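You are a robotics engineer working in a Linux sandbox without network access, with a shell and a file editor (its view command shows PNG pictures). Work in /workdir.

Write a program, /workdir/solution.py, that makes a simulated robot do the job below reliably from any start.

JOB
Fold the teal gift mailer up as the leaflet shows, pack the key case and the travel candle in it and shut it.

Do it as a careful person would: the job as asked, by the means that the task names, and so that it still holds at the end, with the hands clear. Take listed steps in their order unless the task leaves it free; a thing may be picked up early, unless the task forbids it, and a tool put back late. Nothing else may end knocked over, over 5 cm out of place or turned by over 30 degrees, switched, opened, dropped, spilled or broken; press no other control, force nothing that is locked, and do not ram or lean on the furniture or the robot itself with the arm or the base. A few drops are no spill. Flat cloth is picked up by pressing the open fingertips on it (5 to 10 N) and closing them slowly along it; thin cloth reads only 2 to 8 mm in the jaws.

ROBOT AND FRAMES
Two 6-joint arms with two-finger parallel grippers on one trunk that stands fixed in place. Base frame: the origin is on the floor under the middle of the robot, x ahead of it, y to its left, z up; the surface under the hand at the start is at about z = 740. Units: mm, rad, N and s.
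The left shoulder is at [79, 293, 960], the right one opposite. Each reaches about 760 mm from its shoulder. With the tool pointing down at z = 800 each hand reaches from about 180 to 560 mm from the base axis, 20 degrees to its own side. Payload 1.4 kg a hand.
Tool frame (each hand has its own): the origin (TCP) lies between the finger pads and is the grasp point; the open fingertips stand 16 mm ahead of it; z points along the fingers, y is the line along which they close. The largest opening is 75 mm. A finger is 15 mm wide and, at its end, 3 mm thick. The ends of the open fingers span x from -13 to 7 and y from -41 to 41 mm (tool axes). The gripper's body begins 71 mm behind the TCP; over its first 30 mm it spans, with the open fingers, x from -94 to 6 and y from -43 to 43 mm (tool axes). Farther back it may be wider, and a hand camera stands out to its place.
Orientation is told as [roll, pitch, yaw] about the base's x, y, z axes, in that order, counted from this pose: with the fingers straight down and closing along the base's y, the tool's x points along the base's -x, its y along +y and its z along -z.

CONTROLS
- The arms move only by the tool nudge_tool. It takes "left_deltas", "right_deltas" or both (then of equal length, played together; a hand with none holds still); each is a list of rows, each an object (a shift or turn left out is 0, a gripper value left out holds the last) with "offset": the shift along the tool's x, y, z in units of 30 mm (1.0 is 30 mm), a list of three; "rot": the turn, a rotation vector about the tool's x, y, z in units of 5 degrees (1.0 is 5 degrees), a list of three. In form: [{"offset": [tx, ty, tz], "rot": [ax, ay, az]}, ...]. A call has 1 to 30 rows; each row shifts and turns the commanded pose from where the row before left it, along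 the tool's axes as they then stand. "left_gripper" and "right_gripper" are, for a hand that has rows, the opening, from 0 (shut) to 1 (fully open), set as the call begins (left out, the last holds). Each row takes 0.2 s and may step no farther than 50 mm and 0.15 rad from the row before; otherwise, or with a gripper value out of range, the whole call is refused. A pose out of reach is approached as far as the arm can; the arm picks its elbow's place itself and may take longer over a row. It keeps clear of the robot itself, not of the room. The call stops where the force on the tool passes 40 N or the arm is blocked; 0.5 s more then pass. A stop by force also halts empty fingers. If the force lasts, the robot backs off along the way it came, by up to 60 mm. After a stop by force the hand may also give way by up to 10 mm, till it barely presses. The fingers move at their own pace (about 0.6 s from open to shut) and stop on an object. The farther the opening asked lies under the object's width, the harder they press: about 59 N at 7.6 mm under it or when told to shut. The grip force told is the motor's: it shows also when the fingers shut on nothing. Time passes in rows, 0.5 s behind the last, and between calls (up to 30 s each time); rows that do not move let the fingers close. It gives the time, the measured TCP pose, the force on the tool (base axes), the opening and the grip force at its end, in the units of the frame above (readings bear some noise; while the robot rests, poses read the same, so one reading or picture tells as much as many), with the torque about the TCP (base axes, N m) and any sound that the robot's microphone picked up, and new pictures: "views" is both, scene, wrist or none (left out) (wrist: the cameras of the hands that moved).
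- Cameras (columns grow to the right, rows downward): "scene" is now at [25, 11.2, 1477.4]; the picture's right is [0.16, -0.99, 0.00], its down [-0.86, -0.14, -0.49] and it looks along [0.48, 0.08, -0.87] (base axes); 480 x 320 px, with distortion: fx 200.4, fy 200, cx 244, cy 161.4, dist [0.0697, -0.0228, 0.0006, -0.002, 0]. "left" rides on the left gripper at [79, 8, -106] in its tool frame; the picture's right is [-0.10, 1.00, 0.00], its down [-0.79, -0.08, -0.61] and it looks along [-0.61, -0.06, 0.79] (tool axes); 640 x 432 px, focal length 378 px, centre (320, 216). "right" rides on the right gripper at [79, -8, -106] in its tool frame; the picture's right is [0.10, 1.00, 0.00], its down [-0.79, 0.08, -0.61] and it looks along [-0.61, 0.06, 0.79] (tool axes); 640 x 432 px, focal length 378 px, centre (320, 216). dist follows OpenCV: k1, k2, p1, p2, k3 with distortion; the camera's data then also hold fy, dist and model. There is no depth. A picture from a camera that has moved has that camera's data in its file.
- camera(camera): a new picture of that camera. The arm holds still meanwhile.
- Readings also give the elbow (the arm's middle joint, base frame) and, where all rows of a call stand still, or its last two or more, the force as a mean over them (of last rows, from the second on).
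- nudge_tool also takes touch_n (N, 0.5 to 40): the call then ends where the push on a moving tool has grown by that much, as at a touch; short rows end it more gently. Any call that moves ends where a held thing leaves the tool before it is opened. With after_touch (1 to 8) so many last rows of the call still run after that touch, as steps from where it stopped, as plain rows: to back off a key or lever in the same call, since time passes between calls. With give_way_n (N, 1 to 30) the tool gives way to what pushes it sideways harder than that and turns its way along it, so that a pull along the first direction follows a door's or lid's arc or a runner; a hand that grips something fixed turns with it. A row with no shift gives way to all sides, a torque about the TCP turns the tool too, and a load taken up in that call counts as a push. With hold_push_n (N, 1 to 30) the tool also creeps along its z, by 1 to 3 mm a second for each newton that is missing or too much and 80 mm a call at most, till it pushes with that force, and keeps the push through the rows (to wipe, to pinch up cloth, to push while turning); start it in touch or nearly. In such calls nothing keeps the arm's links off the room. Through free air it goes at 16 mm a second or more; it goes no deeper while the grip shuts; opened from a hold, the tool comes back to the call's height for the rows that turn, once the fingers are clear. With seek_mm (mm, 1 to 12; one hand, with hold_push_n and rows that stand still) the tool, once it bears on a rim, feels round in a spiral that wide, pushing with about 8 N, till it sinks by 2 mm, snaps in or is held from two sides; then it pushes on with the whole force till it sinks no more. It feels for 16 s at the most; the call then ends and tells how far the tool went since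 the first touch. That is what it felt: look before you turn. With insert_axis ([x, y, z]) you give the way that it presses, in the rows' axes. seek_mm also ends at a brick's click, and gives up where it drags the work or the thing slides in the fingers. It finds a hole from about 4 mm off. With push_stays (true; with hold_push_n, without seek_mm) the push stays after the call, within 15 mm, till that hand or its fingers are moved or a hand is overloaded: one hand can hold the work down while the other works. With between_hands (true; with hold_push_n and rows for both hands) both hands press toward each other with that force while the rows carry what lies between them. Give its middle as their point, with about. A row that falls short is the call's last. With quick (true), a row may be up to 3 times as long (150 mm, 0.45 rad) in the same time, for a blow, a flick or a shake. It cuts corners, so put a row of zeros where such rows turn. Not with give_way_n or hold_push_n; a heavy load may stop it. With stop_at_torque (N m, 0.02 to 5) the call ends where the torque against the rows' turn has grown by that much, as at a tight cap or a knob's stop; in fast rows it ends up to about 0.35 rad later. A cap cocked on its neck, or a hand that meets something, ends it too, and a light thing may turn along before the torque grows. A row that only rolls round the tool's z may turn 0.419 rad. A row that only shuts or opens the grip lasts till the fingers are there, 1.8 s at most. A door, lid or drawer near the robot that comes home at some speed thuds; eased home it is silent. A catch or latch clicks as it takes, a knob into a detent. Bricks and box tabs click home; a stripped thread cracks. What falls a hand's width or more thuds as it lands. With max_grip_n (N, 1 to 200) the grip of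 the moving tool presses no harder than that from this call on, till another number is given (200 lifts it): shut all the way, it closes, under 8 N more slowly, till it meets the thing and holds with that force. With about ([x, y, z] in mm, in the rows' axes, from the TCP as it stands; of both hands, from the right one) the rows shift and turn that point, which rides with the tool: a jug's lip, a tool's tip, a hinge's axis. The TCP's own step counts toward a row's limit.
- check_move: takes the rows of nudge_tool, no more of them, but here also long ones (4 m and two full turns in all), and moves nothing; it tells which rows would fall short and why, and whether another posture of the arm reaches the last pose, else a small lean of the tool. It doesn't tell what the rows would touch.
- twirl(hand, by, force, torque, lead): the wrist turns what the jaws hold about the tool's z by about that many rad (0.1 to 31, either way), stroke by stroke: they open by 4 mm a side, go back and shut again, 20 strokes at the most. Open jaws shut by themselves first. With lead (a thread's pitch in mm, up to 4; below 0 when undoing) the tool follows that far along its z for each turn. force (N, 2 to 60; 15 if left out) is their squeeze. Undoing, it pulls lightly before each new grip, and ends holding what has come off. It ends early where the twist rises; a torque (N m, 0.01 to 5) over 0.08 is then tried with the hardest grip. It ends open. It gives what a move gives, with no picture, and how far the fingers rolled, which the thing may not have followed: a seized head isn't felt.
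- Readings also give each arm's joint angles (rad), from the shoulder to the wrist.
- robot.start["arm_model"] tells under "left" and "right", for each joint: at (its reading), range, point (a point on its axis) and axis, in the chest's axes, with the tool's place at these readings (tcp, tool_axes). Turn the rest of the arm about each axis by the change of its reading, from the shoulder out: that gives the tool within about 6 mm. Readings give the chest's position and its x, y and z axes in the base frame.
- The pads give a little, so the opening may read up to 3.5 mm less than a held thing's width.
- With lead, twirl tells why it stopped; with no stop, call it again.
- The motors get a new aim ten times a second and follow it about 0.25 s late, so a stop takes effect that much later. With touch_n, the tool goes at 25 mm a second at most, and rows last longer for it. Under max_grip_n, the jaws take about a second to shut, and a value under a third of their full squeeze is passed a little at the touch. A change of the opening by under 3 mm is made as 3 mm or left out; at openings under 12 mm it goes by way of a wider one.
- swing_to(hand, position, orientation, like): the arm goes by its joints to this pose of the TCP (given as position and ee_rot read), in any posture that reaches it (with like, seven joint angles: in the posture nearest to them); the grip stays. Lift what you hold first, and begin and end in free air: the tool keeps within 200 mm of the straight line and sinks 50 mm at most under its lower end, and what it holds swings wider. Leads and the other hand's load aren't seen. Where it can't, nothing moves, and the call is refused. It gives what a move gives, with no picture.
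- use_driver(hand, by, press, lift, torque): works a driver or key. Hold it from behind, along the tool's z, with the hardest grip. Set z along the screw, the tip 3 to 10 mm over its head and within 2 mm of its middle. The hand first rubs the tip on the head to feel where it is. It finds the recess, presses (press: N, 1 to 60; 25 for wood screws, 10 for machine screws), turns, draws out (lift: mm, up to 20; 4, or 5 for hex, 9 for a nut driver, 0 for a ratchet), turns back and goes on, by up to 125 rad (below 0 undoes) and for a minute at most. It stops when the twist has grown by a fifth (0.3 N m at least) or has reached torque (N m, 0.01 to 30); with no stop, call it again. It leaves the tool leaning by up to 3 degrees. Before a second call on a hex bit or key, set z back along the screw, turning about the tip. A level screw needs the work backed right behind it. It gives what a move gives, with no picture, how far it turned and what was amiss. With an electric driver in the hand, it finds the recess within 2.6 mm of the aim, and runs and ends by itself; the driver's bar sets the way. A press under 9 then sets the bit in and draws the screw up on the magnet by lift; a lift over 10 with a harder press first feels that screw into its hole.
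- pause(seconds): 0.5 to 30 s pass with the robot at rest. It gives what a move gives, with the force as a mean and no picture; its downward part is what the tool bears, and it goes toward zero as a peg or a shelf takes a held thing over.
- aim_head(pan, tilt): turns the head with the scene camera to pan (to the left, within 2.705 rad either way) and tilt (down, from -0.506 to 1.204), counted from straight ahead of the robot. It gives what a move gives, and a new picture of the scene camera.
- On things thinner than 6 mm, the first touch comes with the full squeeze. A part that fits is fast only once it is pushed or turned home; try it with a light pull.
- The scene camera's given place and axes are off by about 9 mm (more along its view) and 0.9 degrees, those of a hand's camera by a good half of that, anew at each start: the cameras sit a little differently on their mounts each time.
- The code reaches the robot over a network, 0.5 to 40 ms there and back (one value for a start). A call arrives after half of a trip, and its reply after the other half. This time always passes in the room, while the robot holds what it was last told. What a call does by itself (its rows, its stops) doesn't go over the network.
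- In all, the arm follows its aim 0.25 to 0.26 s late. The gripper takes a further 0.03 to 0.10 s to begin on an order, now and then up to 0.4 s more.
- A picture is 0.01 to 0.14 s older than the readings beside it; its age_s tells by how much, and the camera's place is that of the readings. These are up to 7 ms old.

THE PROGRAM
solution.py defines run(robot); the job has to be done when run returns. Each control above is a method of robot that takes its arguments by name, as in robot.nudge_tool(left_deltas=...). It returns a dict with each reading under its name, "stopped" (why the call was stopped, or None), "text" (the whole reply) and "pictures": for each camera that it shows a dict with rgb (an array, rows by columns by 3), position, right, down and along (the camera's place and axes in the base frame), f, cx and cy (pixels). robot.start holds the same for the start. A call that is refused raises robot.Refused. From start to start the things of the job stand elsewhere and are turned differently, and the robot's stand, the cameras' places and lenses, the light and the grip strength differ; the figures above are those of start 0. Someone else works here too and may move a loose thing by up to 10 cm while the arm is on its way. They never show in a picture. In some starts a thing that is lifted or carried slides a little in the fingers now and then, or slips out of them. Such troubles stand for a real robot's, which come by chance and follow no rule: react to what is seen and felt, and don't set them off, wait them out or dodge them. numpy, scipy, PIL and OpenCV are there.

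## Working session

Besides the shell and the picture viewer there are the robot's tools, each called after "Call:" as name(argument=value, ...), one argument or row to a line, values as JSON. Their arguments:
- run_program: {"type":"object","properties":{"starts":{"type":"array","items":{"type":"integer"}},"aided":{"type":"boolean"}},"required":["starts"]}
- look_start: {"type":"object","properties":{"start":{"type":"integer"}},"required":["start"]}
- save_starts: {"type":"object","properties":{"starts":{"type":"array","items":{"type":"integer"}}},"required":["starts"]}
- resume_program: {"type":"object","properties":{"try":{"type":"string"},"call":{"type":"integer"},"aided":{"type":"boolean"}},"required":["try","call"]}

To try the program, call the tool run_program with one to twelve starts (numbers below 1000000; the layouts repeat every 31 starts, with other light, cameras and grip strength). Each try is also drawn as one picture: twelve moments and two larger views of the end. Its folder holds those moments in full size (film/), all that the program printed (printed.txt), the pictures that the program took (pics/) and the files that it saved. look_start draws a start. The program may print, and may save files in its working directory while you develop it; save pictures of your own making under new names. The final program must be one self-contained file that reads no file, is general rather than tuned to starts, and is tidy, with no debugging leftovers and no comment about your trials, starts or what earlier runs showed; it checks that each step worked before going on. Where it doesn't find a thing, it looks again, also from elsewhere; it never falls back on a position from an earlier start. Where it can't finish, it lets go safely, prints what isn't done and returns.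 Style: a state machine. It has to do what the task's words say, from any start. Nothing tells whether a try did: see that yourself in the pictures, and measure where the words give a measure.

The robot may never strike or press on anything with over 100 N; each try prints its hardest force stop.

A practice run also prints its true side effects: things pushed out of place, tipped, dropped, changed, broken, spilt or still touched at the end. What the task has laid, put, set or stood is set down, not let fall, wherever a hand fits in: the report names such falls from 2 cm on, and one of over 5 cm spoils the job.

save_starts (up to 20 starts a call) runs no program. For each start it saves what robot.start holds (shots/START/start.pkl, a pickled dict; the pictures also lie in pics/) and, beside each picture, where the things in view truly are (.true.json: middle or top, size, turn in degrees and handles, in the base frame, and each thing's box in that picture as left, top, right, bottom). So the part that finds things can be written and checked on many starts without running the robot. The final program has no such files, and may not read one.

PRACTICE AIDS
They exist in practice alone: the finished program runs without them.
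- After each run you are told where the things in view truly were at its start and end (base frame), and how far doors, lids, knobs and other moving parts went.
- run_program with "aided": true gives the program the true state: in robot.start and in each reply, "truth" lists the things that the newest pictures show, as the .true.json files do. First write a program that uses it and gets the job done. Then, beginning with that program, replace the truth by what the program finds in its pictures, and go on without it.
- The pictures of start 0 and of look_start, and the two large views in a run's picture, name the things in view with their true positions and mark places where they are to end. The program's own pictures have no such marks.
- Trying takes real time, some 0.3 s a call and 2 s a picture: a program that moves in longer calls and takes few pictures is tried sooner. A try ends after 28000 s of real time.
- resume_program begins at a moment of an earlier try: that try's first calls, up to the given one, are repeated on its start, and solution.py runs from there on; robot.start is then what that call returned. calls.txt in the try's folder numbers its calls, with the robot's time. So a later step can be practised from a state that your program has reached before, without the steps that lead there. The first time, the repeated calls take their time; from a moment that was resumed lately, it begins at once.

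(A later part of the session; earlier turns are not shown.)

```bash
cd /workdir; cat dev/lib_job.py dev/dbg.py
```

```text
# ---------------------------------------------------------------- the job



def crease_moment(angle, length):
    """About what it takes to fold a fresh crease this far, in N mm."""
    return length * np.interp(angle, (0, 20, 40, 90, 135), (0, 1.3, 1.7, 1.2, 0.9))


def tangent(angle, size):
    """A push along a rising fold's way, as (u, w, z)."""
    return (0, *polar(size, angle + 90))


class Job:
    def __init__(self, robot):
        self.body = Body(robot)
        self.left, self.right = self.arms = self.body.arms
        self.play = self.body.play
        self.place = None
        self.angles = dict.fromkeys(CREASES, 0.0)

    # ------------------------------------------------------------ common moves

    def site(self, arm):
        """The arm's frame at the middle of the floor, square to the mailer."""
        return Site(arm, self.place, wrap(self.place[2], 90))

    def lid_arm(self):
        """The arm on the lid's side while the lid points sideways."""
        return self.left if abs(wrap(self.place[2])) < 90 else self.right

    def other(self, arm):
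        return self.right if arm is self.left else self.left

    def on_panel(self, site, name, x, y, off=0.0, angles=()):
        """A point off a panel's outer face and the way into that face, both in the site's frame.
        x (counted to the panel's own side) and y tell where it lies in the flat blank."""
        (origin, axes), (R, t) = box_frame(self.place), panel_frames({**self.angles, **dict(angles)})[name]
        point = R @ vec(x * (name[1] if isinstance(name, tuple) else 1), y, -off) + t
        return site.of(origin + axes @ point), axes @ R[:, 2] @ site.axes

    def press(self, path, u, w, *turned, clear=12, force=20):
        """Adds to the path: comes down on the card from above and holds it."""
        site = self.site(path.arm)
        return path.to(site.goal(u, w, clear, *turned)).to(site.goal(u, w, 3, *turned), step=6).push((0, 0, -force))

    def lift_off(self, arm, height=12):
        return arm.path().push(NO_PUSH).shift((0, 0, height), step=12)

    def over_edge(self, path, u, edge, opening):
        corner = (-6.7, opening / 2)
        site = self.site(path.arm)
        return path.to(site.goal(u, edge + 5, 25, -14, 0, 12, corner)).to(site.goal(u, edge + 5, 5, -14, 0, 12, corner), step=10)

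    def get_under(self, arm, u, edge, opening, push):
        """Brings the outer finger under the flat card's edge. One corner of the fingertip pushes on the edge
        and lifts it by friction; the hand then rocks about that corner till the other one is underneath."""
        site, corner = self.site(arm), (-6.7, opening / 2)
        self.body.settle(arm)
        path = arm.path().to(site.goal(u, edge + 4, 0.5, -14, 0, 12, corner, (0, 0, -2)), step=2)
        path.to(site.goal(u, edge, 0.5, -14, 0, 12, corner, (0, -4, -3)), step=1).push(site.axes @ (0, -push, -3)).wait(2)
        for inward, z, yaw, lean, roll, share in ((0, 10, -14, 0, 12, 1), (0.6, 14, -14, 22, 14, 1), (1.4, 16, 8, 22, 30, 0.7),
                                                  (10, 16, 0, 15, 40, 0.2)):
            path.to(site.goal(u, edge - inward, z, yaw, lean, roll, corner, (0, -push * share, 0)), step=2.5, turn_step=3)
        self.play(path)
        self.trace('under', site.tip(corner))

    # ------------------------------------------------------------ steps

    def raise_front(self):
        holder = self.lid_arm()
        arm = self.other(holder)
        site, u, opening = self.site(arm), -42, 22
        self.play(self.press(holder.path(0), u, 135, 0, 14, 10, force=25), self.over_edge(arm.path(opening), u, 110, opening))
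        self.get_under(arm, u, 110, opening, 8)

        def on_wall(angle, push=0.0):
            return site.goal(u, *(polar(46, angle) + (51.5, 1.3)), 0, 15, 42, (0, opening / 2), tangent(angle, push))

        def sweep(start, end):
            return arm.path().to(*(on_wall(a, crease_moment(a, 170) / 46) for a in np.arange(start, end + 1, 8)), step=9)

        self.play(self.press(self.lift_off(holder, 17), u, -8, 0, 14, 25, clear=20), arm.path().to(on_wall(8), step=3))
        self.trace('held')
        self.play(sweep(14, 78).to(on_wall(55), on_wall(28), step=12))
        self.trace('half')
        self.play(self.press(self.lift_off(holder, 8), u, 33, 0, 14, 25))
        self.play(sweep(38, 142))
        self.angles['front'] = 83
        self.trace('over', site.tip((0, opening / 2)))
        self.body.pause(20)
        self.play(arm.path().to(*(on_wall(a) for a in np.linspace(135, 65, 8)), step=9).shift(site.axes @ (0, 15, 40)))
        self.trace('free')

    def raise_back(self):
        arm = self.lid_arm()
        holder = self.other(arm)
        site, hold, u, opening = self.site(arm), self.site(holder), -30, 40
        self.play(self.lift_off(arm, 30).to(site.goal(u, 262, 30, -14, 0, 12)), holder.path(0).shift((0, 0, 50)))
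        self.play(self.press(holder.path().to(hold.goal(u, -6, 100, 0, 14, 5)), u, -6, 0, 14, 5),
                  self.over_edge(arm.path(opening), u, 262.4, opening))
        self.get_under(arm, u, 262.4, opening, 6)

        def on_lid(angle, push=0.0):
            yaw = np.interp(angle, (80, 140), (0, -25))
            return site.goal(u, *(polar(192, angle) + (51.5, 1.3)), yaw, 10, 45, (0, opening / 2), tangent(angle, push))

        self.play(arm.path().to(on_lid(4), step=4).to(*(on_lid(a, 1.0) for a in np.linspace(8, 70, 12)), step=24)
                  .to(*(on_lid(a) for a in np.linspace(60, 25, 6)), step=30))
        self.trace('up')
        self.play(self.press(self.lift_off(holder, 65).to(hold.goal(-120, 0, 70, -45, 14, 0), hold.goal(-163, 15, 60, -90, 20, -15)), -166, 15, -90, 20, -17))
        self.trace('held')
        self.play(arm.path().to(*(on_lid(a, 1.0) for a in np.linspace(32, 146, 19)), step=24))
        self.angles['back'] = 81
        self.trace('over', site.tip((0, opening / 2)))
        self.body.pause(20)
        self.play(arm.path().to(*(on_lid(a) for a in np.linspace(138, 72, 11)), step=24).shift(site.axes @ (0, 10, 50)))
        self.trace('free')

    def face_front(self):
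        """Takes the front wall between the fingers and turns the mailer till that wall faces the robot."""
        arm = self.lid_arm()
        holder, start = self.other(arm), self.place.copy()
        self.play(self.lift_off(holder, 25).to(self.site(holder).goal(-170, 60, 110, -60, 14, 0), Site(holder).goal(300, 330, 100, -20)))
        site = self.site(arm)
        self.play(arm.path(40).to(site.goal(-50, 60, 245, 0, 35, 45), site.goal(-50, -58, 210, 0, 35, 30), site.goal(-30, -58, 80, 0, 25))
                  .to(site.goal(-30, -57, 28, 0, 25), step=14))
        self.play(arm.path(0).to(site.goal(-30, -51.5, 28, 0, 25), step=1.5).wait(4), max_grip_n=20)
        self.trace('pinched', arm.width)
        end = vec(*FRONT_ON, start[2] + wrap(-90 - start[2]))
        self.play(arm.path().to(*(Site(arm, p, site.heading + p[2] - start[2]).goal(-30, -51.5, 30, 0, 25)
                                  for p in np.linspace(start, end, 19)[1:]), step=15))
        self.place = end
        self.play(arm.path(40).wait(2).shift((0, 0, 70), step=18), max_grip_n=200)
        self.trace('turned')

    def hold_floor(self, holder):
        site = self.site(holder)
        return self.press(holder.path(0).over(site.goal(-8, 24, 80, 0, 24, 10), 95), -8, 24, 0, 24, 10, force=14)

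    def stand_by(self, arm, height=110):
        """The path that takes a hand up and out to its own side."""
        return arm.path().push(NO_PUSH).over(self.site(arm).goal(-50, 220, 130, 0, 20, 10), height)

    def ear_point(self, wall, angle, radius=38.0, height=10.0, off=4.0):
        """A point off the outer face of the ear at this angle, as (u, w, z)."""
        s = 1 if wall == 'back' else -1
        along, across = polar(1, self.angles[wall]), polar(1, self.angles[wall] + 90)
        out, inward = polar(radius, angle) + polar(off, angle - 90)
        u, z = (51.5, 1.3) + along * height + across * inward
        return s * u, 85 + out, z

    def fold_ear(self, arm, wall):
        site = self.site(arm)
        stages = np.array({'front': ((-18, 30, 30), (0, 30, 30), (45, 25, 30), (90, 20, 35), (EAR_OVER, 18, 38)),
                           'back': ((-18, 10, 45), (0, 10, 45), (45, 25, 45), (90, 35, 38), (EAR_OVER, 37, 35))}[wall], float)

        def on_ear(angle, push=0.0):
            lean, roll = (np.interp(angle, stages[:, 0], column) for column in stages[:, 1:].T)
            point = vec(*self.ear_point(wall, angle))
            return site.goal(*point, 0, lean, roll, push=push * unit(self.ear_point(wall, angle + 1) - point))

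        start = on_ear(-18)
        self.play(arm.path(0).over((start[0] + site.axes @ (0, 45, 25), *start[1:]), 70).to(start, step=18)
                  .to(*(on_ear(a, crease_moment(a, 53) / 38) for a in np.linspace(-9, EAR_OVER, 16)), step=9))
        self.trace(wall + ' ear over', site.tip())
        self.body.pause(5)
        self.angles[wall + ' ear', -arm.side] = 86
        self.play(arm.path().to(*(on_ear(a) for a in np.linspace(EAR_OVER - 12, 60, 6)), step=12).shift(site.axes @ (0, 45, 30)))
        self.trace('free')

    def hold_lid(self, holder):
        """Pinches the lid's edge from the side and stands the back wall upright with it."""
        site, lean = self.site(holder), 62

        def on_lid(angle, out=0.0, push=0.0):
            u, z = polar(103, angle) + (51.5, 1.3)
            return site.goal(u, 67 + out, z, -90, lean, 90 - angle, push=(0, 0, -push))

        now = self.angles['back']
        self.play(holder.path(60).over(on_lid(now, 100), 100).to(on_lid(now), step=24))
        self.trace('round lid')
        self.play(holder.path(0).wait(5), max_grip_n=35)
        self.trace('pinched', holder.width)
        self.play(holder.path().to(on_lid(91), step=6).to(on_lid(91, 0, 6)))
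        self.angles['back'] = 91
        self.trace('lid held', site.tip())

    def nudge_front(self, arm):
        site = self.site(arm)
        self.play(arm.path(0).over(site.goal(-90, 50, 48, 0, 25, 10), 110).to(site.goal(-60, 50, 48, 0, 25, 10), step=6).wait(2))
        self.trace('nudged', site.tip())
        self.play(arm.path().to(site.goal(-76, 50, 48, 0, 25, 10), step=4).shift((-10, 0, 60)))
        self.angles['front'] = 82
        self.trace('free')

    def on_flap(self, arm, angle, finger, push=0.0, radius=106):
        return self.site(arm).goal(-26, *(polar(radius, angle) + (88.2, 1.3)), 0, 25, 38, (0, finger), tangent(angle, push))

    def raise_side(self, arm):
        site, opening = self.site(arm), 40
        self.play(self.over_edge(arm.path(opening), -26, 210.4, opening))
        self.get_under(arm, -26, 210.4, opening, 6)
        self.play(arm.path().to(self.on_flap(arm, 6, opening / 2), step=4)
                  .to(*(self.on_flap(arm, a, opening / 2, 1.2) for a in np.linspace(12, 80, 10)), step=18))
        self.trace('upright')
        self.play(arm.path().to(*(self.on_flap(arm, a, opening / 2) for a in np.linspace(68, 32, 4)), step=24).shift(site.axes @ (0, 15, 35)))
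        self.angles['outer', -arm.side] = 37
        self.trace('let go')

    def roll_side(self, arm):
        site, opening = self.site(arm), 60
        inner = -opening / 2 - 2.5
        self.play(arm.path(opening).over(self.on_flap(arm, 20, inner, 0, 145), 125).to(self.on_flap(arm, 24, inner), step=15))
        self.angles['outer', -arm.side] = 90
        self.play(arm.path().to(*(self.on_flap(arm, a, inner, 1.2) for a in np.linspace(32, 90, 8)), step=16))
        self.trace('upright')
        for angles in (np.linspace(100, 135, 5), np.linspace(145, 180, 5)):
            self.play(arm.path().to(*(site.goal(-11, *(polar(np.interp(a, (90, 180), (46, 38)), a) + (83, 61)), 0, 30,
                                                np.interp(a, (90, 180), (38, 0)), (0, -opening / 2 - 1), tangent(a, 3.5)) for a in angles), step=8))
            self.trace('rolled', site.tip((0, -opening / 2)))
        self.angles.update({('top', -arm.side): 90, ('inner', -arm.side): 30})
        self.play(arm.path().to(site.goal(-11, 105, 48, 0, 30, 0, (0, opening / 2), (0, 0, -3)), step=5))
        self.trace('down', site.tip((0, -opening / 2)))
        self.seat_tab(arm)

    def seat_tab(self, arm):
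        """Draws the inner wall against the outer one, stroking it down so that its tab drops into the slot."""
        site = self.site(arm)

        def astride(opening, z, roll=0.0, clear=0.0, push=0.0):
            return site.goal(-10, 89.5 + clear + (60 - z) * np.tan(np.radians(roll)), z, 0, 30, -roll, (0, opening / 2), (0, 0, -push))

        for opening, z, push in ((48, 38, 2), (42, 27, 2), (32, 23, 0), (17, 25, -1)):
            self.play(arm.path(opening).to(astride(opening, z, 0, 1.5, push), step=4).wait(1))
            self.trace('closing', site.tip((0, -opening / 2)), arm.width)
        clicks = self.body.clicks
        for roll, push in ((7, -1), (11, 3), (14, 6), (17, 8), (20, 8), (12, 9), (19, 10)):
            self.play(arm.path().to(astride(17, 25, roll, 0, push), turn_step=1.2))
            self.trace('roll', roll, site.tip((0, -opening / 2)), arm.width)
            if self.body.clicks > clicks:
                break
        self.angles.update({('top', -arm.side): 80, ('inner', -arm.side): 99})
        self.play(arm.path(44).to(site.goal(-10, 85, 25, 0, 30, 0)).wait(2).shift((0, 0, 60), step=24))
        self.trace('out')

    def release_lid(self, holder):
        self.play(holder.path(50).push(NO_PUSH), max_grip_n=200)
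        self.trace('open')
        self.play(holder.path().shift(self.site(holder).axes @ (0, 130, 10)))
        self.trace('away')

    def press_side(self, arm):
        site = self.site(arm)
        self.play(arm.path(0).over(site.goal(-8, 84, 70, -60, 15, 0), 80).to(site.goal(-8, 84, 63, -60, 15, 0), step=3).push((0, 0, -10)).wait(2))
        self.trace('pressed', site.tip())
        self.play(self.lift_off(arm, 20))

    def hold_wall(self, holder):
        """Pinches the finished side wall and presses the box on the table."""
        site = self.site(holder)
        self.play(holder.path(36).over(site.goal(-30, 85, 72, 0, 55, 0), 85).to(site.goal(-15, 85, 49, 0, 55, 0), step=14))
        self.play(holder.path(0).wait(3), max_grip_n=45)
        self.play(holder.path().push((0, 0, -15)))
        self.trace('wall held', site.tip(), holder.width)

    def release_wall(self, holder):
        self.play(holder.path().push(NO_PUSH))
        self.play(holder.path(36), max_grip_n=200)
        self.play(holder.path().shift(self.site(holder).axes @ (-30, 0, 40)))

    def fold_tuck(self, arm):
        site = self.site(arm)

        def on_tuck(lid, tuck, out=0.0, push=0.0):
            u, z = (51.5, 60.2) + polar(99.9, 90 + lid) + polar(30, 90 + lid + tuck)
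            return site.goal(u, 46 + out, z, -90, 62, -lid - tuck, push=(push, 0, 0))

        lid = self.angles['lid']
        self.play(arm.path(50).over(on_tuck(lid, 0, 70), 170).to(on_tuck(lid, 0), step=24))
        self.play(arm.path(0).wait(3), max_grip_n=45)
        self.trace('tuck held', site.tip(), arm.width)
        self.play(arm.path().to(*(on_tuck(lid - 8 * t, 85 * t, 0, t + crease_moment(85 * t, 144) / 100) for t in np.linspace(0, 1, 13)[1:]), turn_step=7.5))
        self.trace('tuck over', site.tip())
        self.body.pause(4)
        self.angles['tuck'] = 42
        self.play(arm.path().to(on_tuck(lid, 42)))
        self.play(arm.path(30), max_grip_n=200)
        self.play(arm.path().to(on_tuck(lid, 42, 90)))
        self.trace('free')

    def fold_wing(self, arm):
        """Sweeps a wing flat against the lid, first with the flat of the fingers on its edge, then with their tips."""
        site, wing, rest = self.site(arm), ('wing', -arm.side), self.angles['lid']
        # wing, how far the lid gives, fingertips' place on the wing (out, up, off), yaw, lean, roll
        stages = np.array(((-25, 0, 28, 148, 10, -85, 58, 0), (0, 0, 28, 148, 10, -75, 58, 0), (25, 9, 28, 148, 10, -50, 58, 0),
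                           (55, 8, 30, 150, 9, -22, 58, 0), (90, 2, 36, 156, 4, -15, 58, 8), (130, -5, 36, 156, 4, -12, 60, 25),
                           (WING_OVER, -9, 36, 156, 4, -10, 62, 32)), float)

        def on_wing(angle, push=0.0):
            lid, out, up, off, *turned = (np.interp(angle, stages[:, 0], column) for column in stages[:, 1:].T)
            point, inward = self.on_panel(site, wing, 76.9 + out, up, off, {wing: angle, 'lid': rest + lid})
            return site.goal(*point, *turned, push=push * inward)

        start = on_wing(-25)
        self.play(arm.path(0).over((start[0] + site.axes @ (0, 50, 10), *start[1:]), 120).to(start, step=25))
        for angles in np.array_split(np.linspace(-12, WING_OVER, 20), 5):
            self.play(arm.path().to(*(on_wing(a, crease_moment(a, 90) / 42) for a in angles), step=9))
            self.angles[wing] = angles[-1]

        self.body.pause(2)
        self.angles[wing] = 93
        self.play(arm.path().to(*(on_wing(a) for a in np.linspace(WING_OVER - 14, 75, 7)), step=12).shift(site.axes @ (-30, 40, 20)))
        self.trace('free')

    def shut_lid(self, arm):
        """One finger presses the tuck flap down, which folds the lid and keeps the box on the table. Both fingers
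        then draw the flap in behind the front wall, and the other one presses the lid home."""
        site = self.site(arm)

        def faces(lid, tuck):
            """The fingertips' places on the outer faces of lid and tuck flap, as (u, z)."""
            crease = vec(51.5, 60.2) + polar(99.9, 90 + lid)
            return crease - polar(18, 90 + lid) + polar(1.3, lid), crease + polar(37, 90 + lid + tuck) + polar(1.3, lid + tuck)

        def finger(point, across, roll, push=0.0):
            return site.goal(point[0], 10, point[1], -90, 55, roll, (6.5, across), (0, 0, -push))

        def beak(lid, tuck):
            a, b = faces(lid, tuck)
            opening = np.linalg.norm(a - b)
            return opening, finger(a, opening / 2, np.degrees(np.arctan2(b[1] - a[1], a[0] - b[0])), np.interp(lid, (20, 60), (4.5, 2.5)))

        lid, tuck = self.angles['lid'], self.angles['tuck']
        self.play(arm.path(50).over(finger(faces(lid, tuck)[1] + (-5, 22), -25, 22), 215))
        self.body.settle(arm)
        self.trace('over tuck', site.tip((6.5, -25)))
        for a, b, push in ((lid, tuck, 0), (5, 58, 1.5), (11, 72, 3)):
            self.play(arm.path().to(finger(faces(a, b)[1], -25, 22, push), step=5))
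            self.angles.update(lid=a, tuck=b)
            self.trace('down', a, b, site.tip((6.5, -25)), faces(a, b)[1])
        for lid, tuck in ((17, 76), (24, 82), (25, 94), (25, 106), (25, 117), (35, 117), (45, 117), (55, 117), (64, 117)):
            opening, goal = beak(lid, tuck)
            self.play(arm.path(opening).to(goal, step=5, turn_step=4))
            self.angles.update(lid=lid, tuck=tuck)
            self.trace('beak', lid, tuck, site.tip((6.5, opening / 2)), faces(lid, tuck)[0], arm.width)
        self.play(arm.path().to(finger(faces(67, 0)[0], opening / 2, -20, 3), turn_step=5))
        self.angles.update(lid=67, tuck=103)
        self.trace('tuck let go', site.tip((6.5, opening / 2)))
        self.play(arm.path().to(*(finger(faces(a, 0)[0], opening / 2, np.interp(a, (67, 85), (-20, 10)), 3) for a in (74, 82, 90)), step=4))
        self.angles.update(lid=90, tuck=90)
        self.trace('shut', site.tip((6.5, opening / 2)))
        self.play(arm.path().push((0, 0, -8)).wait(2))
        self.trace('pressed', site.tip((6.5, opening / 2)))

    def pick(self, arm, item, heading):
        site = Site(arm, item.at, heading)

        def grasp(z):
            return site.goal(item.grip_at, 0, z, 0, 30)

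        self.play(arm.path(75).over(grasp(45), 90))
        self.body.settle(arm)
        self.play(arm.path().to(grasp(6), step=10))
        self.play(arm.path(0).wait(3), max_grip_n=30)
        self.trace('gripped', site.tip(), arm.width)
        self.play(arm.path().to(grasp(30), step=10))

    def put_in(self, arm, item):
        site = self.site(arm)

        def held(z, push=0.0):
            return site.goal(-3, 28, z, 0, 30, push=(0, 0, -push))

        self.play(arm.path().over(held(80), 90))
        self.body.settle(arm)
        self.trace('over box', site.tip())
        self.play(arm.path().to(held(14), step=10).to(held(8.6, 2), step=3))
        self.trace('down', site.tip(), arm.width)
        self.play(arm.path(item.width + 6).push(NO_PUSH).wait(2), max_grip_n=200)
        self.play(arm.path().to(held(85), step=12))
        self.trace('packed')


class Item:
    def __init__(self, name, width, grip_at):
        self.name, self.width, self.grip_at = name, width, grip_at
        self.at = self.yaw = None


WING_OVER = 172
EAR_OVER = 143
FRONT_ON = (420, 0)


# ---------------------------------------------------------------- development only
import pickle, os, copy
np.set_printoptions(precision=1, suppress=True, linewidth=170)
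LOG = []; PICS = []; TRUTH = {}
NAMES = {'front wall': 'front', 'back wall': 'back', 'lid': 'lid', 'tuck flap': 'tuck'}
for _w, _s in (('left', -1), ('right', 1)):
    NAMES.update({f'{_w} {a}': (b, _s) for a, b in (('outer wall', 'outer'), ('wall top', 'top'), ('inner wall', 'inner'), ('front ear', 'front ear'), ('back ear', 'back ear'), ('lid wing', 'wing'))})
def short(c): return c[:2] if isinstance(c, str) else ''.join(w[0] for w in c[0].split()) + 'LR'[c[1] > 0]
DUMMY = {h + k: v for h in SIDE for k, v in (('_position', (330, 300 * SIDE[h], 900)), ('_ee_rot', (0, 0, 0)), ('_width', 0), ('_contact_force', (0, 0, 0)))}
class Spy:
    def __init__(s, robot):
        s.r = robot; s.start = dict(DUMMY, **robot.start); s.Refused = robot.Refused; s.n = 0; s.body = s.job = None; s.time = 0; s.eat(robot.start)
    def eat(s, r):
        s.time = r.get('time', s.time)
        for t in r.get('truth') or []: TRUTH[t['name'].replace('teal gift mailer', '').strip()] = dict(t, n=s.n)
        for l in r.get('text', '').split('\n'):
            if s.n and ('sound' in l or 'heard' in l or 'click' in l or 'thud' in l): print('   SOUND', s.n + OFFSET[0], l[:150])
    def __getattr__(s, name):
        def call(**kw):
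            r = getattr(s.r, name)(**kw); s.n += 1; s.eat(r)
            e = dict(n=s.n + OFFSET[0], name=name, reply={k: v for k, v in r.items() if k != 'pictures'})
            if s.body: e['arms'] = {a.name: dict(sent=a.sent, goal=a.goal, way=a.way.copy(), lead=a.lead.copy(), err=a.err.copy(), mount=a.mount, q=a.q, width=a.width) for a in s.body.arms}
            if s.job: e['job'] = copy.deepcopy({k: v for k, v in s.job.__dict__.items() if k not in ('body', 'left', 'right', 'arms', 'play', 'spy') and not callable(v)})
            e['kw'] = kw; LOG.append(e)
            for c, p in (r.get('pictures') or {}).items(): PICS.append(dict(p, cam=c, log=len(LOG) - 1, n=s.n))
            return r
        return call
def true_angles(since=-1): return {c: TRUTH[n]['now'] for n, c in NAMES.items() if n in TRUTH and TRUTH[n]['n'] > since}
def true_place(n):
    t = TRUTH['']; P = [(0, 0)]; Q = [t['centre'][:2]]
    for name, c in NAMES.items():
        if name in TRUTH and TRUTH[name]['n'] == t['n'] and PANELS[c][0] == 'floor': P.append(PANELS[c][1][:2]); Q.append(TRUTH[name]['pivot'][:2])
    P, Q = np.array(P, float), np.array(Q, float)
    return least_squares(lambda x: np.r_[(P @ rot_z(x[2])[:2, :2].T + x[:2] - Q).ravel(), x[2] - t['yaw']], vec(*t['centre'][:2], t['yaw'])).x
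def dump(): pickle.dump((LOG, PICS), open('log.pkl', 'wb'))
OFFSET = [0]
class Dev(Job):
    quiet = False; only = ()
    def __init__(s, robot):
        s.spy = Spy(robot); Job.__init__(s, s.spy); s.spy.body = s.body; s.spy.job = s; s.bias = np.zeros(3)
    def trace(s, label, *more):
        if s.quiet: return
        a = true_angles(s.spy.n - 1); t = TRUTH.get('', {})
        print(f'{s.spy.n + OFFSET[0]} {s.spy.time:.0f}s', label, *more, ' '.join(f'{short(c)}={v:.0f}' for c, v in a.items() if abs(v) > 1.6 and (not s.only or short(c) in s.only)), '|', *((true_place(0), t['tilt'] or '') if t.get('n') == s.spy.n else ()))
    def locate(s, *a, **k):
        s.body.look(); s.place = true_place(0) + s.bias; s.angles.update(true_angles(s.spy.n - 1))
    def checkpoint(s, name): print('CHECKPOINT', name, 'call', s.spy.n + OFFSET[0])
    def restore(s, run, call):
        log = pickle.load(open(f'/workdir/runs/{run}/log.pkl', 'rb'))[0]; e = [e for e in log if e['n'] == call][0]; OFFSET[0] = call
        s.__dict__.update(e.get('job', {}))
        for a in s.arms:
            a.__dict__.update(e['arms'][a.name]); a.q_goal = a.joints_for(a.goal)
            if 'now the measured' in str([x for x in log if x['n'] == call][0]['reply'].get('stopped')): print('RESTORED AT A STOP')
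            a.update([x for x in log if x['n'] <= call and 'left_position' in x['reply']][-1]['reply'])
    def quick_cal(s):
        body = s.body
        body.play(*(a.path().to(Site(a).goal(330, 440, 140)) for a in body.arms))
        guess, _ = search_blank(body.look(), (430, -30), 260, np.arange(-180, 180, 5)); place = guess
        for a in body.arms: a.mount = fit_mount(a.name, [body.look(a)])
        S = []
        for a in body.arms:
            for k, (dx, dy, z, yaw, lean, roll) in enumerate([(-20, 70, 130, 50, 5, 0), (20, 20, 70, 20, 15, 20), (0, 30, 60, 90, 0, -10), (-10, -20, 90, 70, 25, 10), (-50, 60, 50, 0, 0, -10), (0, 30, 80, 100, 15, 15)]):
                body.play(a.path().to(Site(a, place).goal(dx - 20, dy, z, -yaw, lean, roll)))
                v = body.look(a)
                pl = search_blank(v, place, 40, place[2] + np.arange(-12, 13, 2))[0] if k == 0 else place
                r = camera_over_blank(v, pl)
                if r: S.append((v, r)); place, res = calibrate(S, place, guess)
                else: print('no fit', a.name, k)
            body.play(a.path().to(Site(a).goal(330, 300, 140)))
        body.look(); s.place = place; s.bias = place - true_place(0); s.bias[2] = wrap(s.bias[2]); print('place', place, 'bias', s.bias, 'res', res.std(0))
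def run(robot):
    job = Dev(robot)
    try: experiment(job)
    except Failure as e: print('FAIL', e)
    finally: dump()
```

Call:
resume_program(
  try="runs/061_start29",
  call=232,
  aided=true,
)

```text
start 29: the program ran to its end; ended at 497 s after 1 calls; force stops 0; side effects: none; picture: runs/064_start29/film.png
truly, at the start (base frame, mm): teal gift mailer middle [440.0, 5.0, 741.0], turned 9.0 degrees; key case middle [272.0, 291.0, 748.0], turned 137.0 degrees; teal gift mailer inside top [440.0, 9.0, 743.0], turned 9.0 degrees; travel candle middle [431.0, -344.0, 749.0], turned -137.0 degrees; teal gift mailer left lid wing middle [318.0, 149.0, 741.0], turned to 0.0 degrees (shut 90.0, open 0.0); teal gift mailer lid middle [416.0, 164.0, 741.0], turned to -0.0 degrees (shut 90.0, open 0.0); teal gift mailer left front ear middle [346.0, -90.0, 741.0], turned to -0.0 degrees (shut 90.0, open 0.0); teal gift mailer tuck flap middle [404.0, 238.0, 741.0], turned to -0.0 degrees (shut 90.0, open 0.0); teal gift mailer left back ear middle [322.0, 67.0, 741.0], turned to 0.0 degrees (shut 90.0, open 0.0); teal gift mailer back wall middle [428.0, 85.0, 741.0], turned to -0.0 degrees (shut 90.0, open 0.0); teal gift mailer front wall middle [452.0, -75.0, 741.0], turned to 0.0 degrees (shut 90.0, open 0.0); teal gift mailer left outer wall middle [324.0, -13.0, 741.0], turned to -0.0 degrees (shut 90.0, open 0.0); teal gift mailer left wall top middle [291.0, -18.0, 741.0], turned to -0.0 degrees (shut 90.0, open 0.0); teal gift mailer right lid wing middle [513.0, 179.0, 741.0], turned to 0.0 degrees (shut 90.0, open 0.0); teal gift mailer left inner wall middle [259.0, -23.0, 741.0], turned to -0.0 degrees (shut 90.0, open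 0.0); teal gift mailer right back ear middle [534.0, 100.0, 741.0], turned to 0.0 degrees (shut 90.0, open 0.0)
truly, at the end (base frame, mm): teal gift mailer middle [427.0, 1.0, 741.0], turned -89.0 degrees; key case middle [429.0, 29.0, 751.0], turned -178.0 degrees; teal gift mailer inside top [431.0, 1.0, 743.0], turned -89.0 degrees; travel candle middle [421.0, -27.0, 752.0], turned -135.0 degrees; teal gift mailer left wall top middle [427.0, 86.0, 801.0], turned to 80.9 degrees (shut 90.0, open 0.0); teal gift mailer right wall top middle [428.0, -85.0, 801.0], turned to 80.4 degrees (shut 90.0, open 0.0); teal gift mailer left lid wing middle [459.0, 79.0, 851.0], turned to 86.8 degrees (shut 90.0, open 0.0); teal gift mailer right lid wing middle [461.0, -77.0, 851.0], turned to 87.5 degrees (shut 90.0, open 0.0); teal gift mailer left front ear middle [397.0, 85.0, 770.0], turned to 89.4 degrees (shut 90.0, open 0.0); teal gift mailer left outer wall middle [426.0, 89.0, 771.0], turned to 89.6 degrees (shut 90.0, open 0.0); teal gift mailer right outer wall middle [428.0, -88.0, 771.0], turned to 89.6 degrees (shut 90.0, open 0.0); teal gift mailer left inner wall middle [427.0, 82.0, 773.0], turned to 98.3 degrees (shut 90.0, open 0.0); teal gift mailer right inner wall middle [428.0, -81.0, 773.0], turned to 98.8 degrees (shut 90.0, open 0.0); teal gift mailer tuck flap middle [466.0, 1.0, 920.0], turned to 43.3 degrees (shut 90.0, open 0.0); teal gift mailer front wall middle [376.0, 0.0, 771.0], turned to 89.5 degrees (shut 90.0, open 0.0); teal gift mailer lid middle [481.0, 1.0, 850.0], turned to -1.2 degrees (shut 90.0, open 0.0)
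truly, parts that move: teal gift mailer left lid wing turns from 90 (shut) to 0 (open) degrees: 0 at the start, 0 to 86.8 on the way, 86.8 at the end; teal gift mailer lid turns from 90 (shut) to 0 (open) degrees: -0 at the start, -1.2 to -0 on the way, -1.2 at the end; teal gift mailer left front ear turns from 90 (shut) to 0 (open) degrees: -0 at the start, -0 to 89.4 on the way, 89.4 at the end; teal gift mailer tuck flap turns from 90 (shut) to 0 (open) degrees: -0 at the start, -0 to 43.3 on the way, 43.3 at the end; teal gift mailer left back ear turns from 90 (shut) to 0 (open) degrees: 0 at the start, 0 to 0 on the way, 0 at the end; teal gift mailer back wall turns from 90 (shut) to 0 (open) degrees: -0 at the start, -0 to -0 on the way, -0 at the end; teal gift mailer front wall turns from 90 (shut) to 0 (open) degrees: 0 at the start, 0 to 89.5 on the way, 89.5 at the end; teal gift mailer left outer wall turns from 90 (shut) to 0 (open) degrees: -0 at the start, -0 to 89.6 on the way, 89.6 at the end
FAIL the right hand does not reach [484. -16. 954.]
```

```bash
cd /workdir; cat dev/lib_see.py dev/dry.py dev/show.py dev/zoom.py dev/lay.py; cat /tmp/t.py
```

```text
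# ---------------------------------------------------------------- pictures

class View:
    """A picture with its camera. Hand cameras are placed by the arm's calibration."""

    def __init__(self, picture, arm=None):
        self.rgb = picture['rgb']
        self.f = vec(picture['f'], picture.get('fy', picture['f']))
        self.centre = vec(picture['cx'], picture['cy'])
        self.dist = np.array(picture.get('dist', np.zeros(5)), float)
        self.arm = arm
        self.pos = np.array(picture['position'], float)
        self.axes = np.stack([picture['right'], picture['down'], picture['along']], 1)
        if arm:
            self.q, self.way, self.width = arm.q.copy(), arm.way.copy(), arm.width
            self.pos, self.axes = arm.camera_pose(self.q, self.way)
        image = self.rgb.astype(np.float32)
        bright = image.reshape(-1, 3)[::7]
        bright = bright[bright[:, 0] >= np.percentile(bright[:, 0], 93)].mean(0)
        self.image = image / bright
        self.grey = self.image.mean(-1)
        self.teal = (self.image[..., 1] + self.image[..., 2]) / 2 - self.image[..., 0]
        self.hue = self.teal / (self.grey + 0.03)

    def project(self, points, pos=None, axes=None):
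        local = (points - (self.pos if pos is None else pos)) @ (self.axes if axes is None else axes)
        uv = local[..., :2] / np.maximum(local[..., 2:], 5.0)
        if self.dist.any():
            r2 = np.minimum((uv ** 2).sum(-1, keepdims=True), 3.5)
            uv = uv * (1 + r2 * (self.dist[0] + r2 * self.dist[1]))
        return uv * self.f + self.centre

    def sample(self, layer, uv):
        return map_coordinates(layer, [uv[..., 1], uv[..., 0]], order=1, cval=np.nan)

    def top_view(self, layer, grid):
        """The layer as it lies on a grid of points in the room; NaN outside the picture."""
        uv = self.project(grid).astype(np.float32)
        return cv2.remap(layer, uv[..., 0], uv[..., 1], cv2.INTER_LINEAR, borderValue=(np.nan,) * 3)


def plane_grid(centre, half, step, z):
    line = np.arange(-half, half + 0.1, step)
    x, y = np.meshgrid(centre[0] + line, centre[1] + line)
    return np.stack([x, y, np.full_like(x, z)], -1)


def image_normals(view, points, tangents, pos, axes):
    uv = view.project(points, pos, axes)
    t = unit(view.project(points + 0.1 * tangents, pos, axes) - uv)
    return uv, np.c_[-t[:, 1], t[:, 0]]


def find_steps(view, layer, uv, normals, radius):
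    """Along each normal: where the layer rises most, by how much, and the point's offsets."""
    s = np.arange(-radius - 2, radius + 2.1, 0.5)
    values = view.sample(layer, uv[:, None] + normals[:, None] * s[:, None])
    rise = np.nan_to_num(values[:, 4:] - values[:, :-4])
    k = rise.argmax(1)
    inside = (k > 0) & (k < rise.shape[1] - 1)
    k, i = np.clip(k, 1, rise.shape[1] - 2), np.arange(len(k))
    a, b, c = rise[i, k - 1], rise[i, k], rise[i, k + 1]
    offset = s[k + 2] + 0.25 * np.clip((c - a) / (2 * b - a - c + 1e-9), -1, 1)
    return uv + normals * offset[:, None], b * inside


def robust_step(residual, size, scale, spread, so_far):
    """One damped Gauss-Newton step; gives the step, the information matrix and the residuals."""
    r = residual(np.zeros(size))
    J = np.stack([(residual(0.01 * e) - r) / 0.01 for e in np.eye(size)], 1)
    step = np.zeros(size)
    for _ in range(4):
        w = 1 / (scale ** 2 + (r + J @ step) ** 2)
        info = (J.T * w) @ J
        step = np.linalg.solve(info + np.diag(spread ** -2.0), -(J.T * w) @ r - so_far / spread ** 2)
    return step, info, r + J @ step


def fit_mount(hand, views):
    """Where the camera sits on the hand, from the fingers' outline. None if they don't show clearly."""
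    nominal = vec(79.47, 7.72 * SIDE[hand], -105.76)
    x, spread = np.zeros(6), vec(4, 4, 4, 0.5, 0.5, 0.5)

    def mount(x):
        return nominal + x[:3], turn(x[3:]) @ MOUNT_AXES[hand]

    for radius in (45, 35, 25, 15, 8, 4, 3, 3):
        found = []
        for view in views:
            points, tangents = [], []
            for s in (1, -1):
                edge = (FINGER_EDGE + (0, view.width / 2, 0)) * (1, s, 1)
                for a, b, n in zip(edge[:-1], edge[1:], (0, 14, 10, 2, 6, 14)):
                    points += [a + (b - a) * (k + 1) / (n + 1) for k in range(n)]
                    tangents += [s * unit(b - a)] * n
            points = np.array(points)
            uv, normals = image_normals(view, points, np.array(tangents), *mount(x))
            at, rise = find_steps(view, view.image[..., 1], uv, normals, radius)
            good = (rise > 0.1) & (view.sample(view.image[..., 1], at - 2 * normals) < 0.42)
            found.append((view, points[good], normals[good], at[good]))
        step, _, r = robust_step(lambda d: np.concatenate(
            [((v.project(p, *mount(x + d)) - at) * n).sum(1) for v, p, n, at in found]), 6, radius / 4, spread, x)
        x = x + step
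    return mount(x) if (np.abs(r) < 1).sum() > 55 * len(views) else None


def blank_mask(step, half, yaw):
    mask = np.zeros((2 * half + 1,) * 2, np.uint8)
    for _, _, _, outline in PANELS.values():
        cv2.fillPoly(mask, [np.round((outline @ rot_z(yaw)[:2, :2].T / step + half) * 8).astype(np.int32)], 1, shift=3)
    return mask


def search_blank(view, centre, within, yaws, step=4.0):
    """The flat blank's (x, y, yaw) near centre that fits the picture best, and the share of it in view."""
    half = int(290 / step)
    grid = plane_grid(centre, half * step + step * np.ceil(within / step), step, TABLE + CARD)
    hue, grey = view.top_view(view.hue, grid), view.top_view(view.grey, grid)
    teal = hue > 0.4
    vote = teal.astype(np.float32) - ((hue < 0.2) & (grey > 0.55))
    best = None
    for yaw in yaws:
        mask = blank_mask(step, half, yaw)
        rim = cv2.dilate(mask, np.ones((7, 7), np.uint8)) - mask
        _, score, _, (i, j) = cv2.minMaxLoc(cv2.matchTemplate(vote, mask.astype(np.float32) - rim, cv2.TM_CCORR))
        if best is None or score > best[0]:
            seen = (teal[j:j + len(mask), i:i + len(mask)] * mask).sum() / mask.sum()
            best = (score, vec(*grid[j + half, i + half, :2], yaw), seen)
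    return best[1], best[2]


def blank_rim():
    """Points on the flat blank's rim that have open table beside them, with the rim's direction."""
    mask, points, tangents = blank_mask(0.5, 600, 0), [], []
    for _, _, _, outline in PANELS.values():
        for a, b in zip(outline, np.roll(outline, -1, 0)):
            length, t = np.linalg.norm(b - a), unit(b - a)
            for d in np.arange(1.5, length - 1.4, 2.5):
                beside = np.round((a + t * d + np.outer((1.5, 5), (t[1], -t[0]))) * 2 + 600).astype(int)
                if not mask[beside[:, 1], beside[:, 0]].any() and not (abs(a[0]) > 210 and abs(a[1] + t[1] * d) < 12):
                    points.append((*(a + t * d), CARD))
                    tangents.append((*t, 0))
    return np.array(points), np.array(tangents)


RIM = blank_rim()


def camera_over_blank(view, place, radii=(24, 16, 10, 6, 4, 3, 3)):
    """The camera's pose in the flat blank's frame and its information matrix, or None."""
    origin, axes = box_frame(place)
    pos, R = axes.T @ (view.pos - origin), axes.T @ view.axes
    x, spread = np.zeros(6), vec(25, 25, 15, 5, 5, 5)
    level = np.percentile(view.teal[view.hue > 0.4], 60) if (view.hue > 0.4).sum() > 500 else 1.0
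    for radius in radii:
        uv, normals = image_normals(view, *RIM, pos + x[:3], turn(x[3:]) @ R)
        at, rise = find_steps(view, -view.teal, uv, normals, radius)
        good = (rise > 0.35 * level) & (view.sample(view.hue, at - 3 * normals) > 0.35) \
            & (view.sample(view.grey, at + 5 * normals) > 0.45)
        if good.sum() < 40:
            return None
        step, info, r = robust_step(lambda d: ((view.project(RIM[0][good], pos + (x + d)[:3], turn((x + d)[3:]) @ R)
                                                - at[good]) * normals[good]).sum(1), 6, radius / 4, spread, x)
        x = x + step
    if (np.abs(r) < 1).sum() < max(50, 0.7 * len(r)):
        return None
    return pos + x[:3], turn(x[3:]) @ R, info
# offline dry run: perfect arms, prints reach margins and clearances for each play()
import sys,pickle
src=''.join(open('/workdir/dev/'+f).read() for f in ('lib_geom.py','lib_see.py','lib_fit.py','lib_arm.py','lib_job.py') if __import__('os').path.exists('/workdir/dev/'+f))
exec(src)
from scipy.spatial import ConvexHull
np.set_printoptions(precision=1,suppress=True,linewidth=170)
def short(c): return c[:2] if isinstance(c, str) else ''.join(w[0] for w in c[0].split()) + 'LR'[c[1] > 0]
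PTS={}
for n,(pa,at,ax,ol) in PANELS.items():
    g=np.stack(np.meshgrid(np.arange(ol[:,0].min(),ol[:,0].max(),6),np.arange(ol[:,1].min(),ol[:,1].max(),6)),-1).reshape(-1,2)
    g=[p for p in g if cv2.pointPolygonTest(ol.astype('f4'),tuple(map(float,p)),False)>0]
    for a,b in zip(ol,np.roll(ol,-1,0)): g+=list(np.linspace(a,b,int(np.linalg.norm(b-a)/2.5)+2))
    PTS[n]=np.c_[np.array(g),np.full(len(g),1.3)]
HC={}
def hulls(w):
    w=round(w)
    if w not in HC:
        H=hand_hulls(w);pts=[]
        for h in H:
            c=ConvexHull(h)
            for s in c.simplices:
                for a,b in((0,1),(1,2),(0,2)):pts+=list(np.linspace(h[s[a]],h[s[b]],6))
        HC[w]=[ConvexHull(h).equations for h in H],np.unique(np.round(pts),axis=0)
    return HC[w]
PART=['tip','fing','tip','fing','rail','body','wrist','cam']
def gap(goal,w,pts):
    l=(pts-goal[0])@goal[1];d=[(l@e[:,:3].T+e[:,3]).max(1).min() for e in hulls(w)[0]];k=int(np.argmin(d));return d[k],PART[k]
def world_pts(place,angles):
    o,A=box_frame(place);return {n:(PTS[n]@R.T+t)@A.T+o for n,(R,t) in panel_frames(angles).items()}
class Fake:
    def __init__(s):
        s.start=pickle.load(open('/workdir/shots/3/start.pkl','rb'))
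class Dry(Job):
    verbose=True
    def __init__(s,place,**angles):
        Job.__init__(s,Fake());s.place=vec(*place);s.play=s.body.play=s.fake_play;s.body.settle=lambda*a,**k:None;s.t=0;s.body.pause=s.fake_pause;s.body.look=lambda*a:None
        for a in s.arms:a.goal=Site(a).goal(330,300,140);a.q=a.joints_for(a.goal)
    def fake_pause(s,t):s.t+=t
    def trace(s,label,*m):
        if s.verbose:print('--',label,round(s.t))
    def locate(s,*a,**k):pass
    def fake_play(s,*paths,**o):
        n=max(1,*(len(p.goals) for p in paths));s.t+=0.2*n+0.5*np.ceil(n/30);W=world_pts(s.place,s.angles);out=[]
        for p in paths:
            p.wait(n-len(p.goals))
            if p.grip is not None:p.arm.width=max(p.grip,0)
        G={a:[a.goal]*n for a in s.arms};G.update({p.arm:p.goals for p in paths})
        for p in paths:
            a=p.arm;Q=np.array([a.joints_for(g) for g in p.goals]);m=np.minimum(Q-JOINT_LOW,JOINT_HIGH-Q);k,j=np.unravel_index(m.argmin(),m.shape)
            t=f'{a.name[0].upper()}'
            if m.min()<0.15:t+=f' JOINT{j+1} {m.min():.2f}@{k}'
            C=[arm_chain(a.name,q+a.jacobian(q)@g[2]/JOINT_STIFFNESS)[-1] for q,g in zip(Q,p.goals)]
            for nm,at,top in (('WRISTX',(-44,0,-166.3),975),('CAMX',(79,0,-106),900)):
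                wx=min([999]+[x[0] for x in (c[0]+c[1]@at for c in C) if x[2]<top])
                if wx<220:t+=f' {nm} {wx:.0f}'
            low=min(((hulls(a.width)[1][hulls(a.width)[1][:,2]<-20]@g[1].T+g[0])[:,2].min()-TABLE) for g in p.goals)
            if low<22:t+=f' low {low:.0f}'
            for name,pts in W.items():
                if np.ptp(pts[:,2])<3 and pts[:,2].max()<TABLE+4:continue
                d=[gap(g,a.width,pts) for g in p.goals];k=int(np.argmin([x[0] for x in d]))
                if d[k][0]<9:t+=f' {short(name)}:{d[k][1]} {d[k][0]-1.3:.0f}@{k}'
            out.append(t)
        d=[min(gap(l,s.left.width,hulls(s.right.width)[1]@r[1].T+r[0])[0],gap(r,s.right.width,hulls(s.left.width)[1]@l[1].T+l[0])[0]) for l,r in zip(G[s.left],G[s.right])]
        wr=min(np.linalg.norm((l[0]-44*l[1][:,0]-166.3*l[1][:,2])-(r[0]-44*r[1][:,0]-166.3*r[1][:,2])) for l,r in zip(G[s.left],G[s.right]))
        if min(d)<70 or wr<170:out.append(f'HANDS {min(d):.0f}@{np.argmin(d)} wr {wr:.0f}')
        for p in paths:p.arm.goal=p.end;p.arm.q=p.arm.q_goal=p.arm.joints_for(p.end)
        if s.verbose:print(f'   n={n}',' | '.join(out))

SHOTS=[]
def draw(j,goals=None,label='',views=((0,15),(90,8),(0,89)),size=330,sc=0.72):
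    """orthographic pictures (azimuth from the robot's side, elevation) of box and hands"""
    o,A=box_frame(j.place);polys=[]
    for n,(R,t) in panel_frames(j.angles).items():
        P=(np.c_[PANELS[n][3],np.full(len(PANELS[n][3]),1.3)]@R.T+t)@A.T+o;polys.append((P,(120,110,20),True))
    for a,col in ((j.left,(60,60,220)),(j.right,(60,160,60))):
        g=(goals or {}).get(a,a.goal)
        for h in hand_hulls(a.width):polys.append((h@g[1].T+g[0],col,False))
    ims=[]
    for az,el in views:
        V=rot_z(az)@rot_y(el);im=np.full((size,size,3),255,'uint8');c=o+(0,0,90)
        for P,col,fill in polys:
            q=(P-c)@V;uv=np.round((np.c_[-q[:,1],-q[:,2]]*sc+size/2)*4).astype('i4')
            if not fill:uv=cv2.convexHull(uv)
            ov=im.copy();cv2.fillPoly(ov,[uv],col,shift=2);im=cv2.addWeighted(ov,0.13,im,0.87,0);cv2.polylines(im,[uv],True,col,1,cv2.LINE_AA,2)
        ims.append(im)
    im=np.vstack(ims);cv2.putText(im,label,(3,14),0,0.5,(0,0,0),1);SHOTS.append(im)
def save_shots():cv2.imwrite('/workdir/v/a.png',np.hstack(SHOTS))
import sys,glob,cv2,numpy as np,os
# usage: show.py RUN idx,idx.. [cols] [scale]   (indices into pics taken after the start; 'all')
run=sorted(glob.glob(f'runs/{sys.argv[1]}*'))[-1] if sys.argv[1]!='last' else sorted(glob.glob('runs/*'),key=lambda s:int(os.path.basename(s).split('_')[0]))[-1]
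fs=sorted([f for f in glob.glob(run+'/pics/*.png') if not os.path.basename(f).startswith('000')],key=lambda f:(int(os.path.basename(f).split('_')[0]),f))
a=sys.argv[2]
idx=range(len(fs)) if a=='all' else (range(len(fs))[slice(*[int(x) if x else None for x in a.split(':')])] if ':' in a else [int(i) for i in a.split(',')])
cols=int(sys.argv[3]) if len(sys.argv)>3 else 2;sc=float(sys.argv[4]) if len(sys.argv)>4 else 1
W,H=int(640*sc),int(432*sc);ims=[]
for i in idx:
    im=cv2.imread(fs[i])
    if 'scene' in fs[i]: pass
    im=cv2.resize(im,(W,H),interpolation=cv2.INTER_AREA if sc<1 and 'scene' not in fs[i] else cv2.INTER_CUBIC)
    im=(255*(im/255.)**0.75).astype('uint8')
    cv2.putText(im,f'{i}:'+os.path.basename(fs[i])[:-4],(3,14),0,0.5,(0,0,255),1);ims.append(im)
while len(ims)%cols:ims.append(np.zeros((H,W,3),'uint8'))
cv2.imwrite('v/a.png',np.vstack([np.hstack(ims[i:i+cols]) for i in range(0,len(ims),cols)]));print(run,len(fs))
import sys,glob,cv2,numpy as np,os
# zoom.py RUN idx,.. x0 y0 w h scale cols
run=sorted(glob.glob(f'runs/{sys.argv[1]}*'))[-1] if sys.argv[1]!='last' else sorted(glob.glob('runs/*'),key=lambda s:int(os.path.basename(s).split('_')[0]))[-1]
fs=sorted([f for f in glob.glob(run+'/pics/*.png') if not os.path.basename(f).startswith('000')],key=lambda f:(int(os.path.basename(f).split('_')[0]),f))
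x,y,w,h,sc,cols=map(int,sys.argv[3:9]);ims=[]
for i in map(int,sys.argv[2].split(',')):
    im=cv2.resize(cv2.imread(fs[i])[y:y+h,x:x+w],None,fx=sc,fy=sc,interpolation=cv2.INTER_CUBIC);im=(255*(im/255.)**0.7).astype('uint8')
    cv2.putText(im,f'{i}',(3,14),0,0.5,(0,0,255),1);ims.append(im)
while len(ims)%cols:ims.append(ims[0]*0)
cv2.imwrite('v/a.png',np.vstack([np.hstack(ims[i:i+cols]) for i in range(0,len(ims),cols)]))
import json,glob,numpy as np,cv2
exec(open('dev/lib_geom.py').read())
ims=[]
for s in range(31):
    T={}
    for f in glob.glob(f'shots/{s}/pics/*.true.json'):
        for t in json.load(open(f))['things']: T[t['name']]=t
    b=T['teal gift mailer'];im=np.full((200,280,3),255,'uint8')
    P=lambda p:np.int32(np.c_[140-np.array(p)[:,1]/5,190-np.array(p)[:,0]/5])
    A=rot_z(b['yaw'])[:2,:2]
    for n,(pa,at,ax,ol) in PANELS.items(): cv2.fillPoly(im,[P(ol@A.T+b['centre'][:2])],(140,140,0) if n!='floor' else (90,90,0))
    out=[s,b['centre'][:2],b['yaw']]
    for n,c in(('key case',(0,0,255)),('travel candle',(0,160,255))):
        if n in T:
            t=T[n];h=np.array(t['size'][:2])/2;cv2.fillPoly(im,[P((h*[[1,1],[1,-1],[-1,-1],[-1,1]])@rot_z(t['yaw'])[:2,:2].T+t['centre'][:2])],c);out.append(t['centre'][:2])
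    cv2.circle(im,tuple(P([(390,0)])[0]),46,(128,128,128));cv2.line(im,(0,160),(280,160),(200,200,200));cv2.putText(im,str(s),(3,14),0,.5,0);im[-1]=0;im[:,-1]=0
    ims.append(im[30:,20:-20]);cv2.putText(ims[-1],str(s),(3,14),0,.5,0)
ims.append(ims[0]*0)
while len(ims)%6: ims.append(ims[0]*0)
cv2.imwrite('v/a.png',np.vstack([np.hstack(ims[i:i+6]) for i in range(0,len(ims),6)]))
exec(open('/workdir/dev/dry.py').read())
class D(Dry):
    def trace(s,label,*m):
        Dry.trace(s,label,*m)
        if label in WANT: draw(s,label=label)
WANT=sys.argv[1].split(',') if len(sys.argv)>1 else []
j=D((426,1,-89)); j.angles.update(front=90,back=90)
for s in (1,-1): j.angles.update({('outer',s):90,('top',s):80,('inner',s):99,('front ear',s):90,('back ear',s):90})
j.verbose=False;j.play(j.stand_by(j.left),j.stand_by(j.right));j.verbose=True
c=Item('travel candle',49,3.5);c.at=vec(431,-344);k=Item('key case',45,-7);k.at=vec(272,291)
j.pick(j.right,c,0);j.right.width=49;j.put_in(j.right,c);j.play(j.stand_by(j.right))
j.pick(j.left,k,-43);j.left.width=45;j.put_in(j.left,k);j.play(j.stand_by(j.left))
j.angles.update({('wing',1):93,('wing',-1):93,'tuck':40})
j.shut_lid(j.right)
if SHOTS:save_shots()
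```

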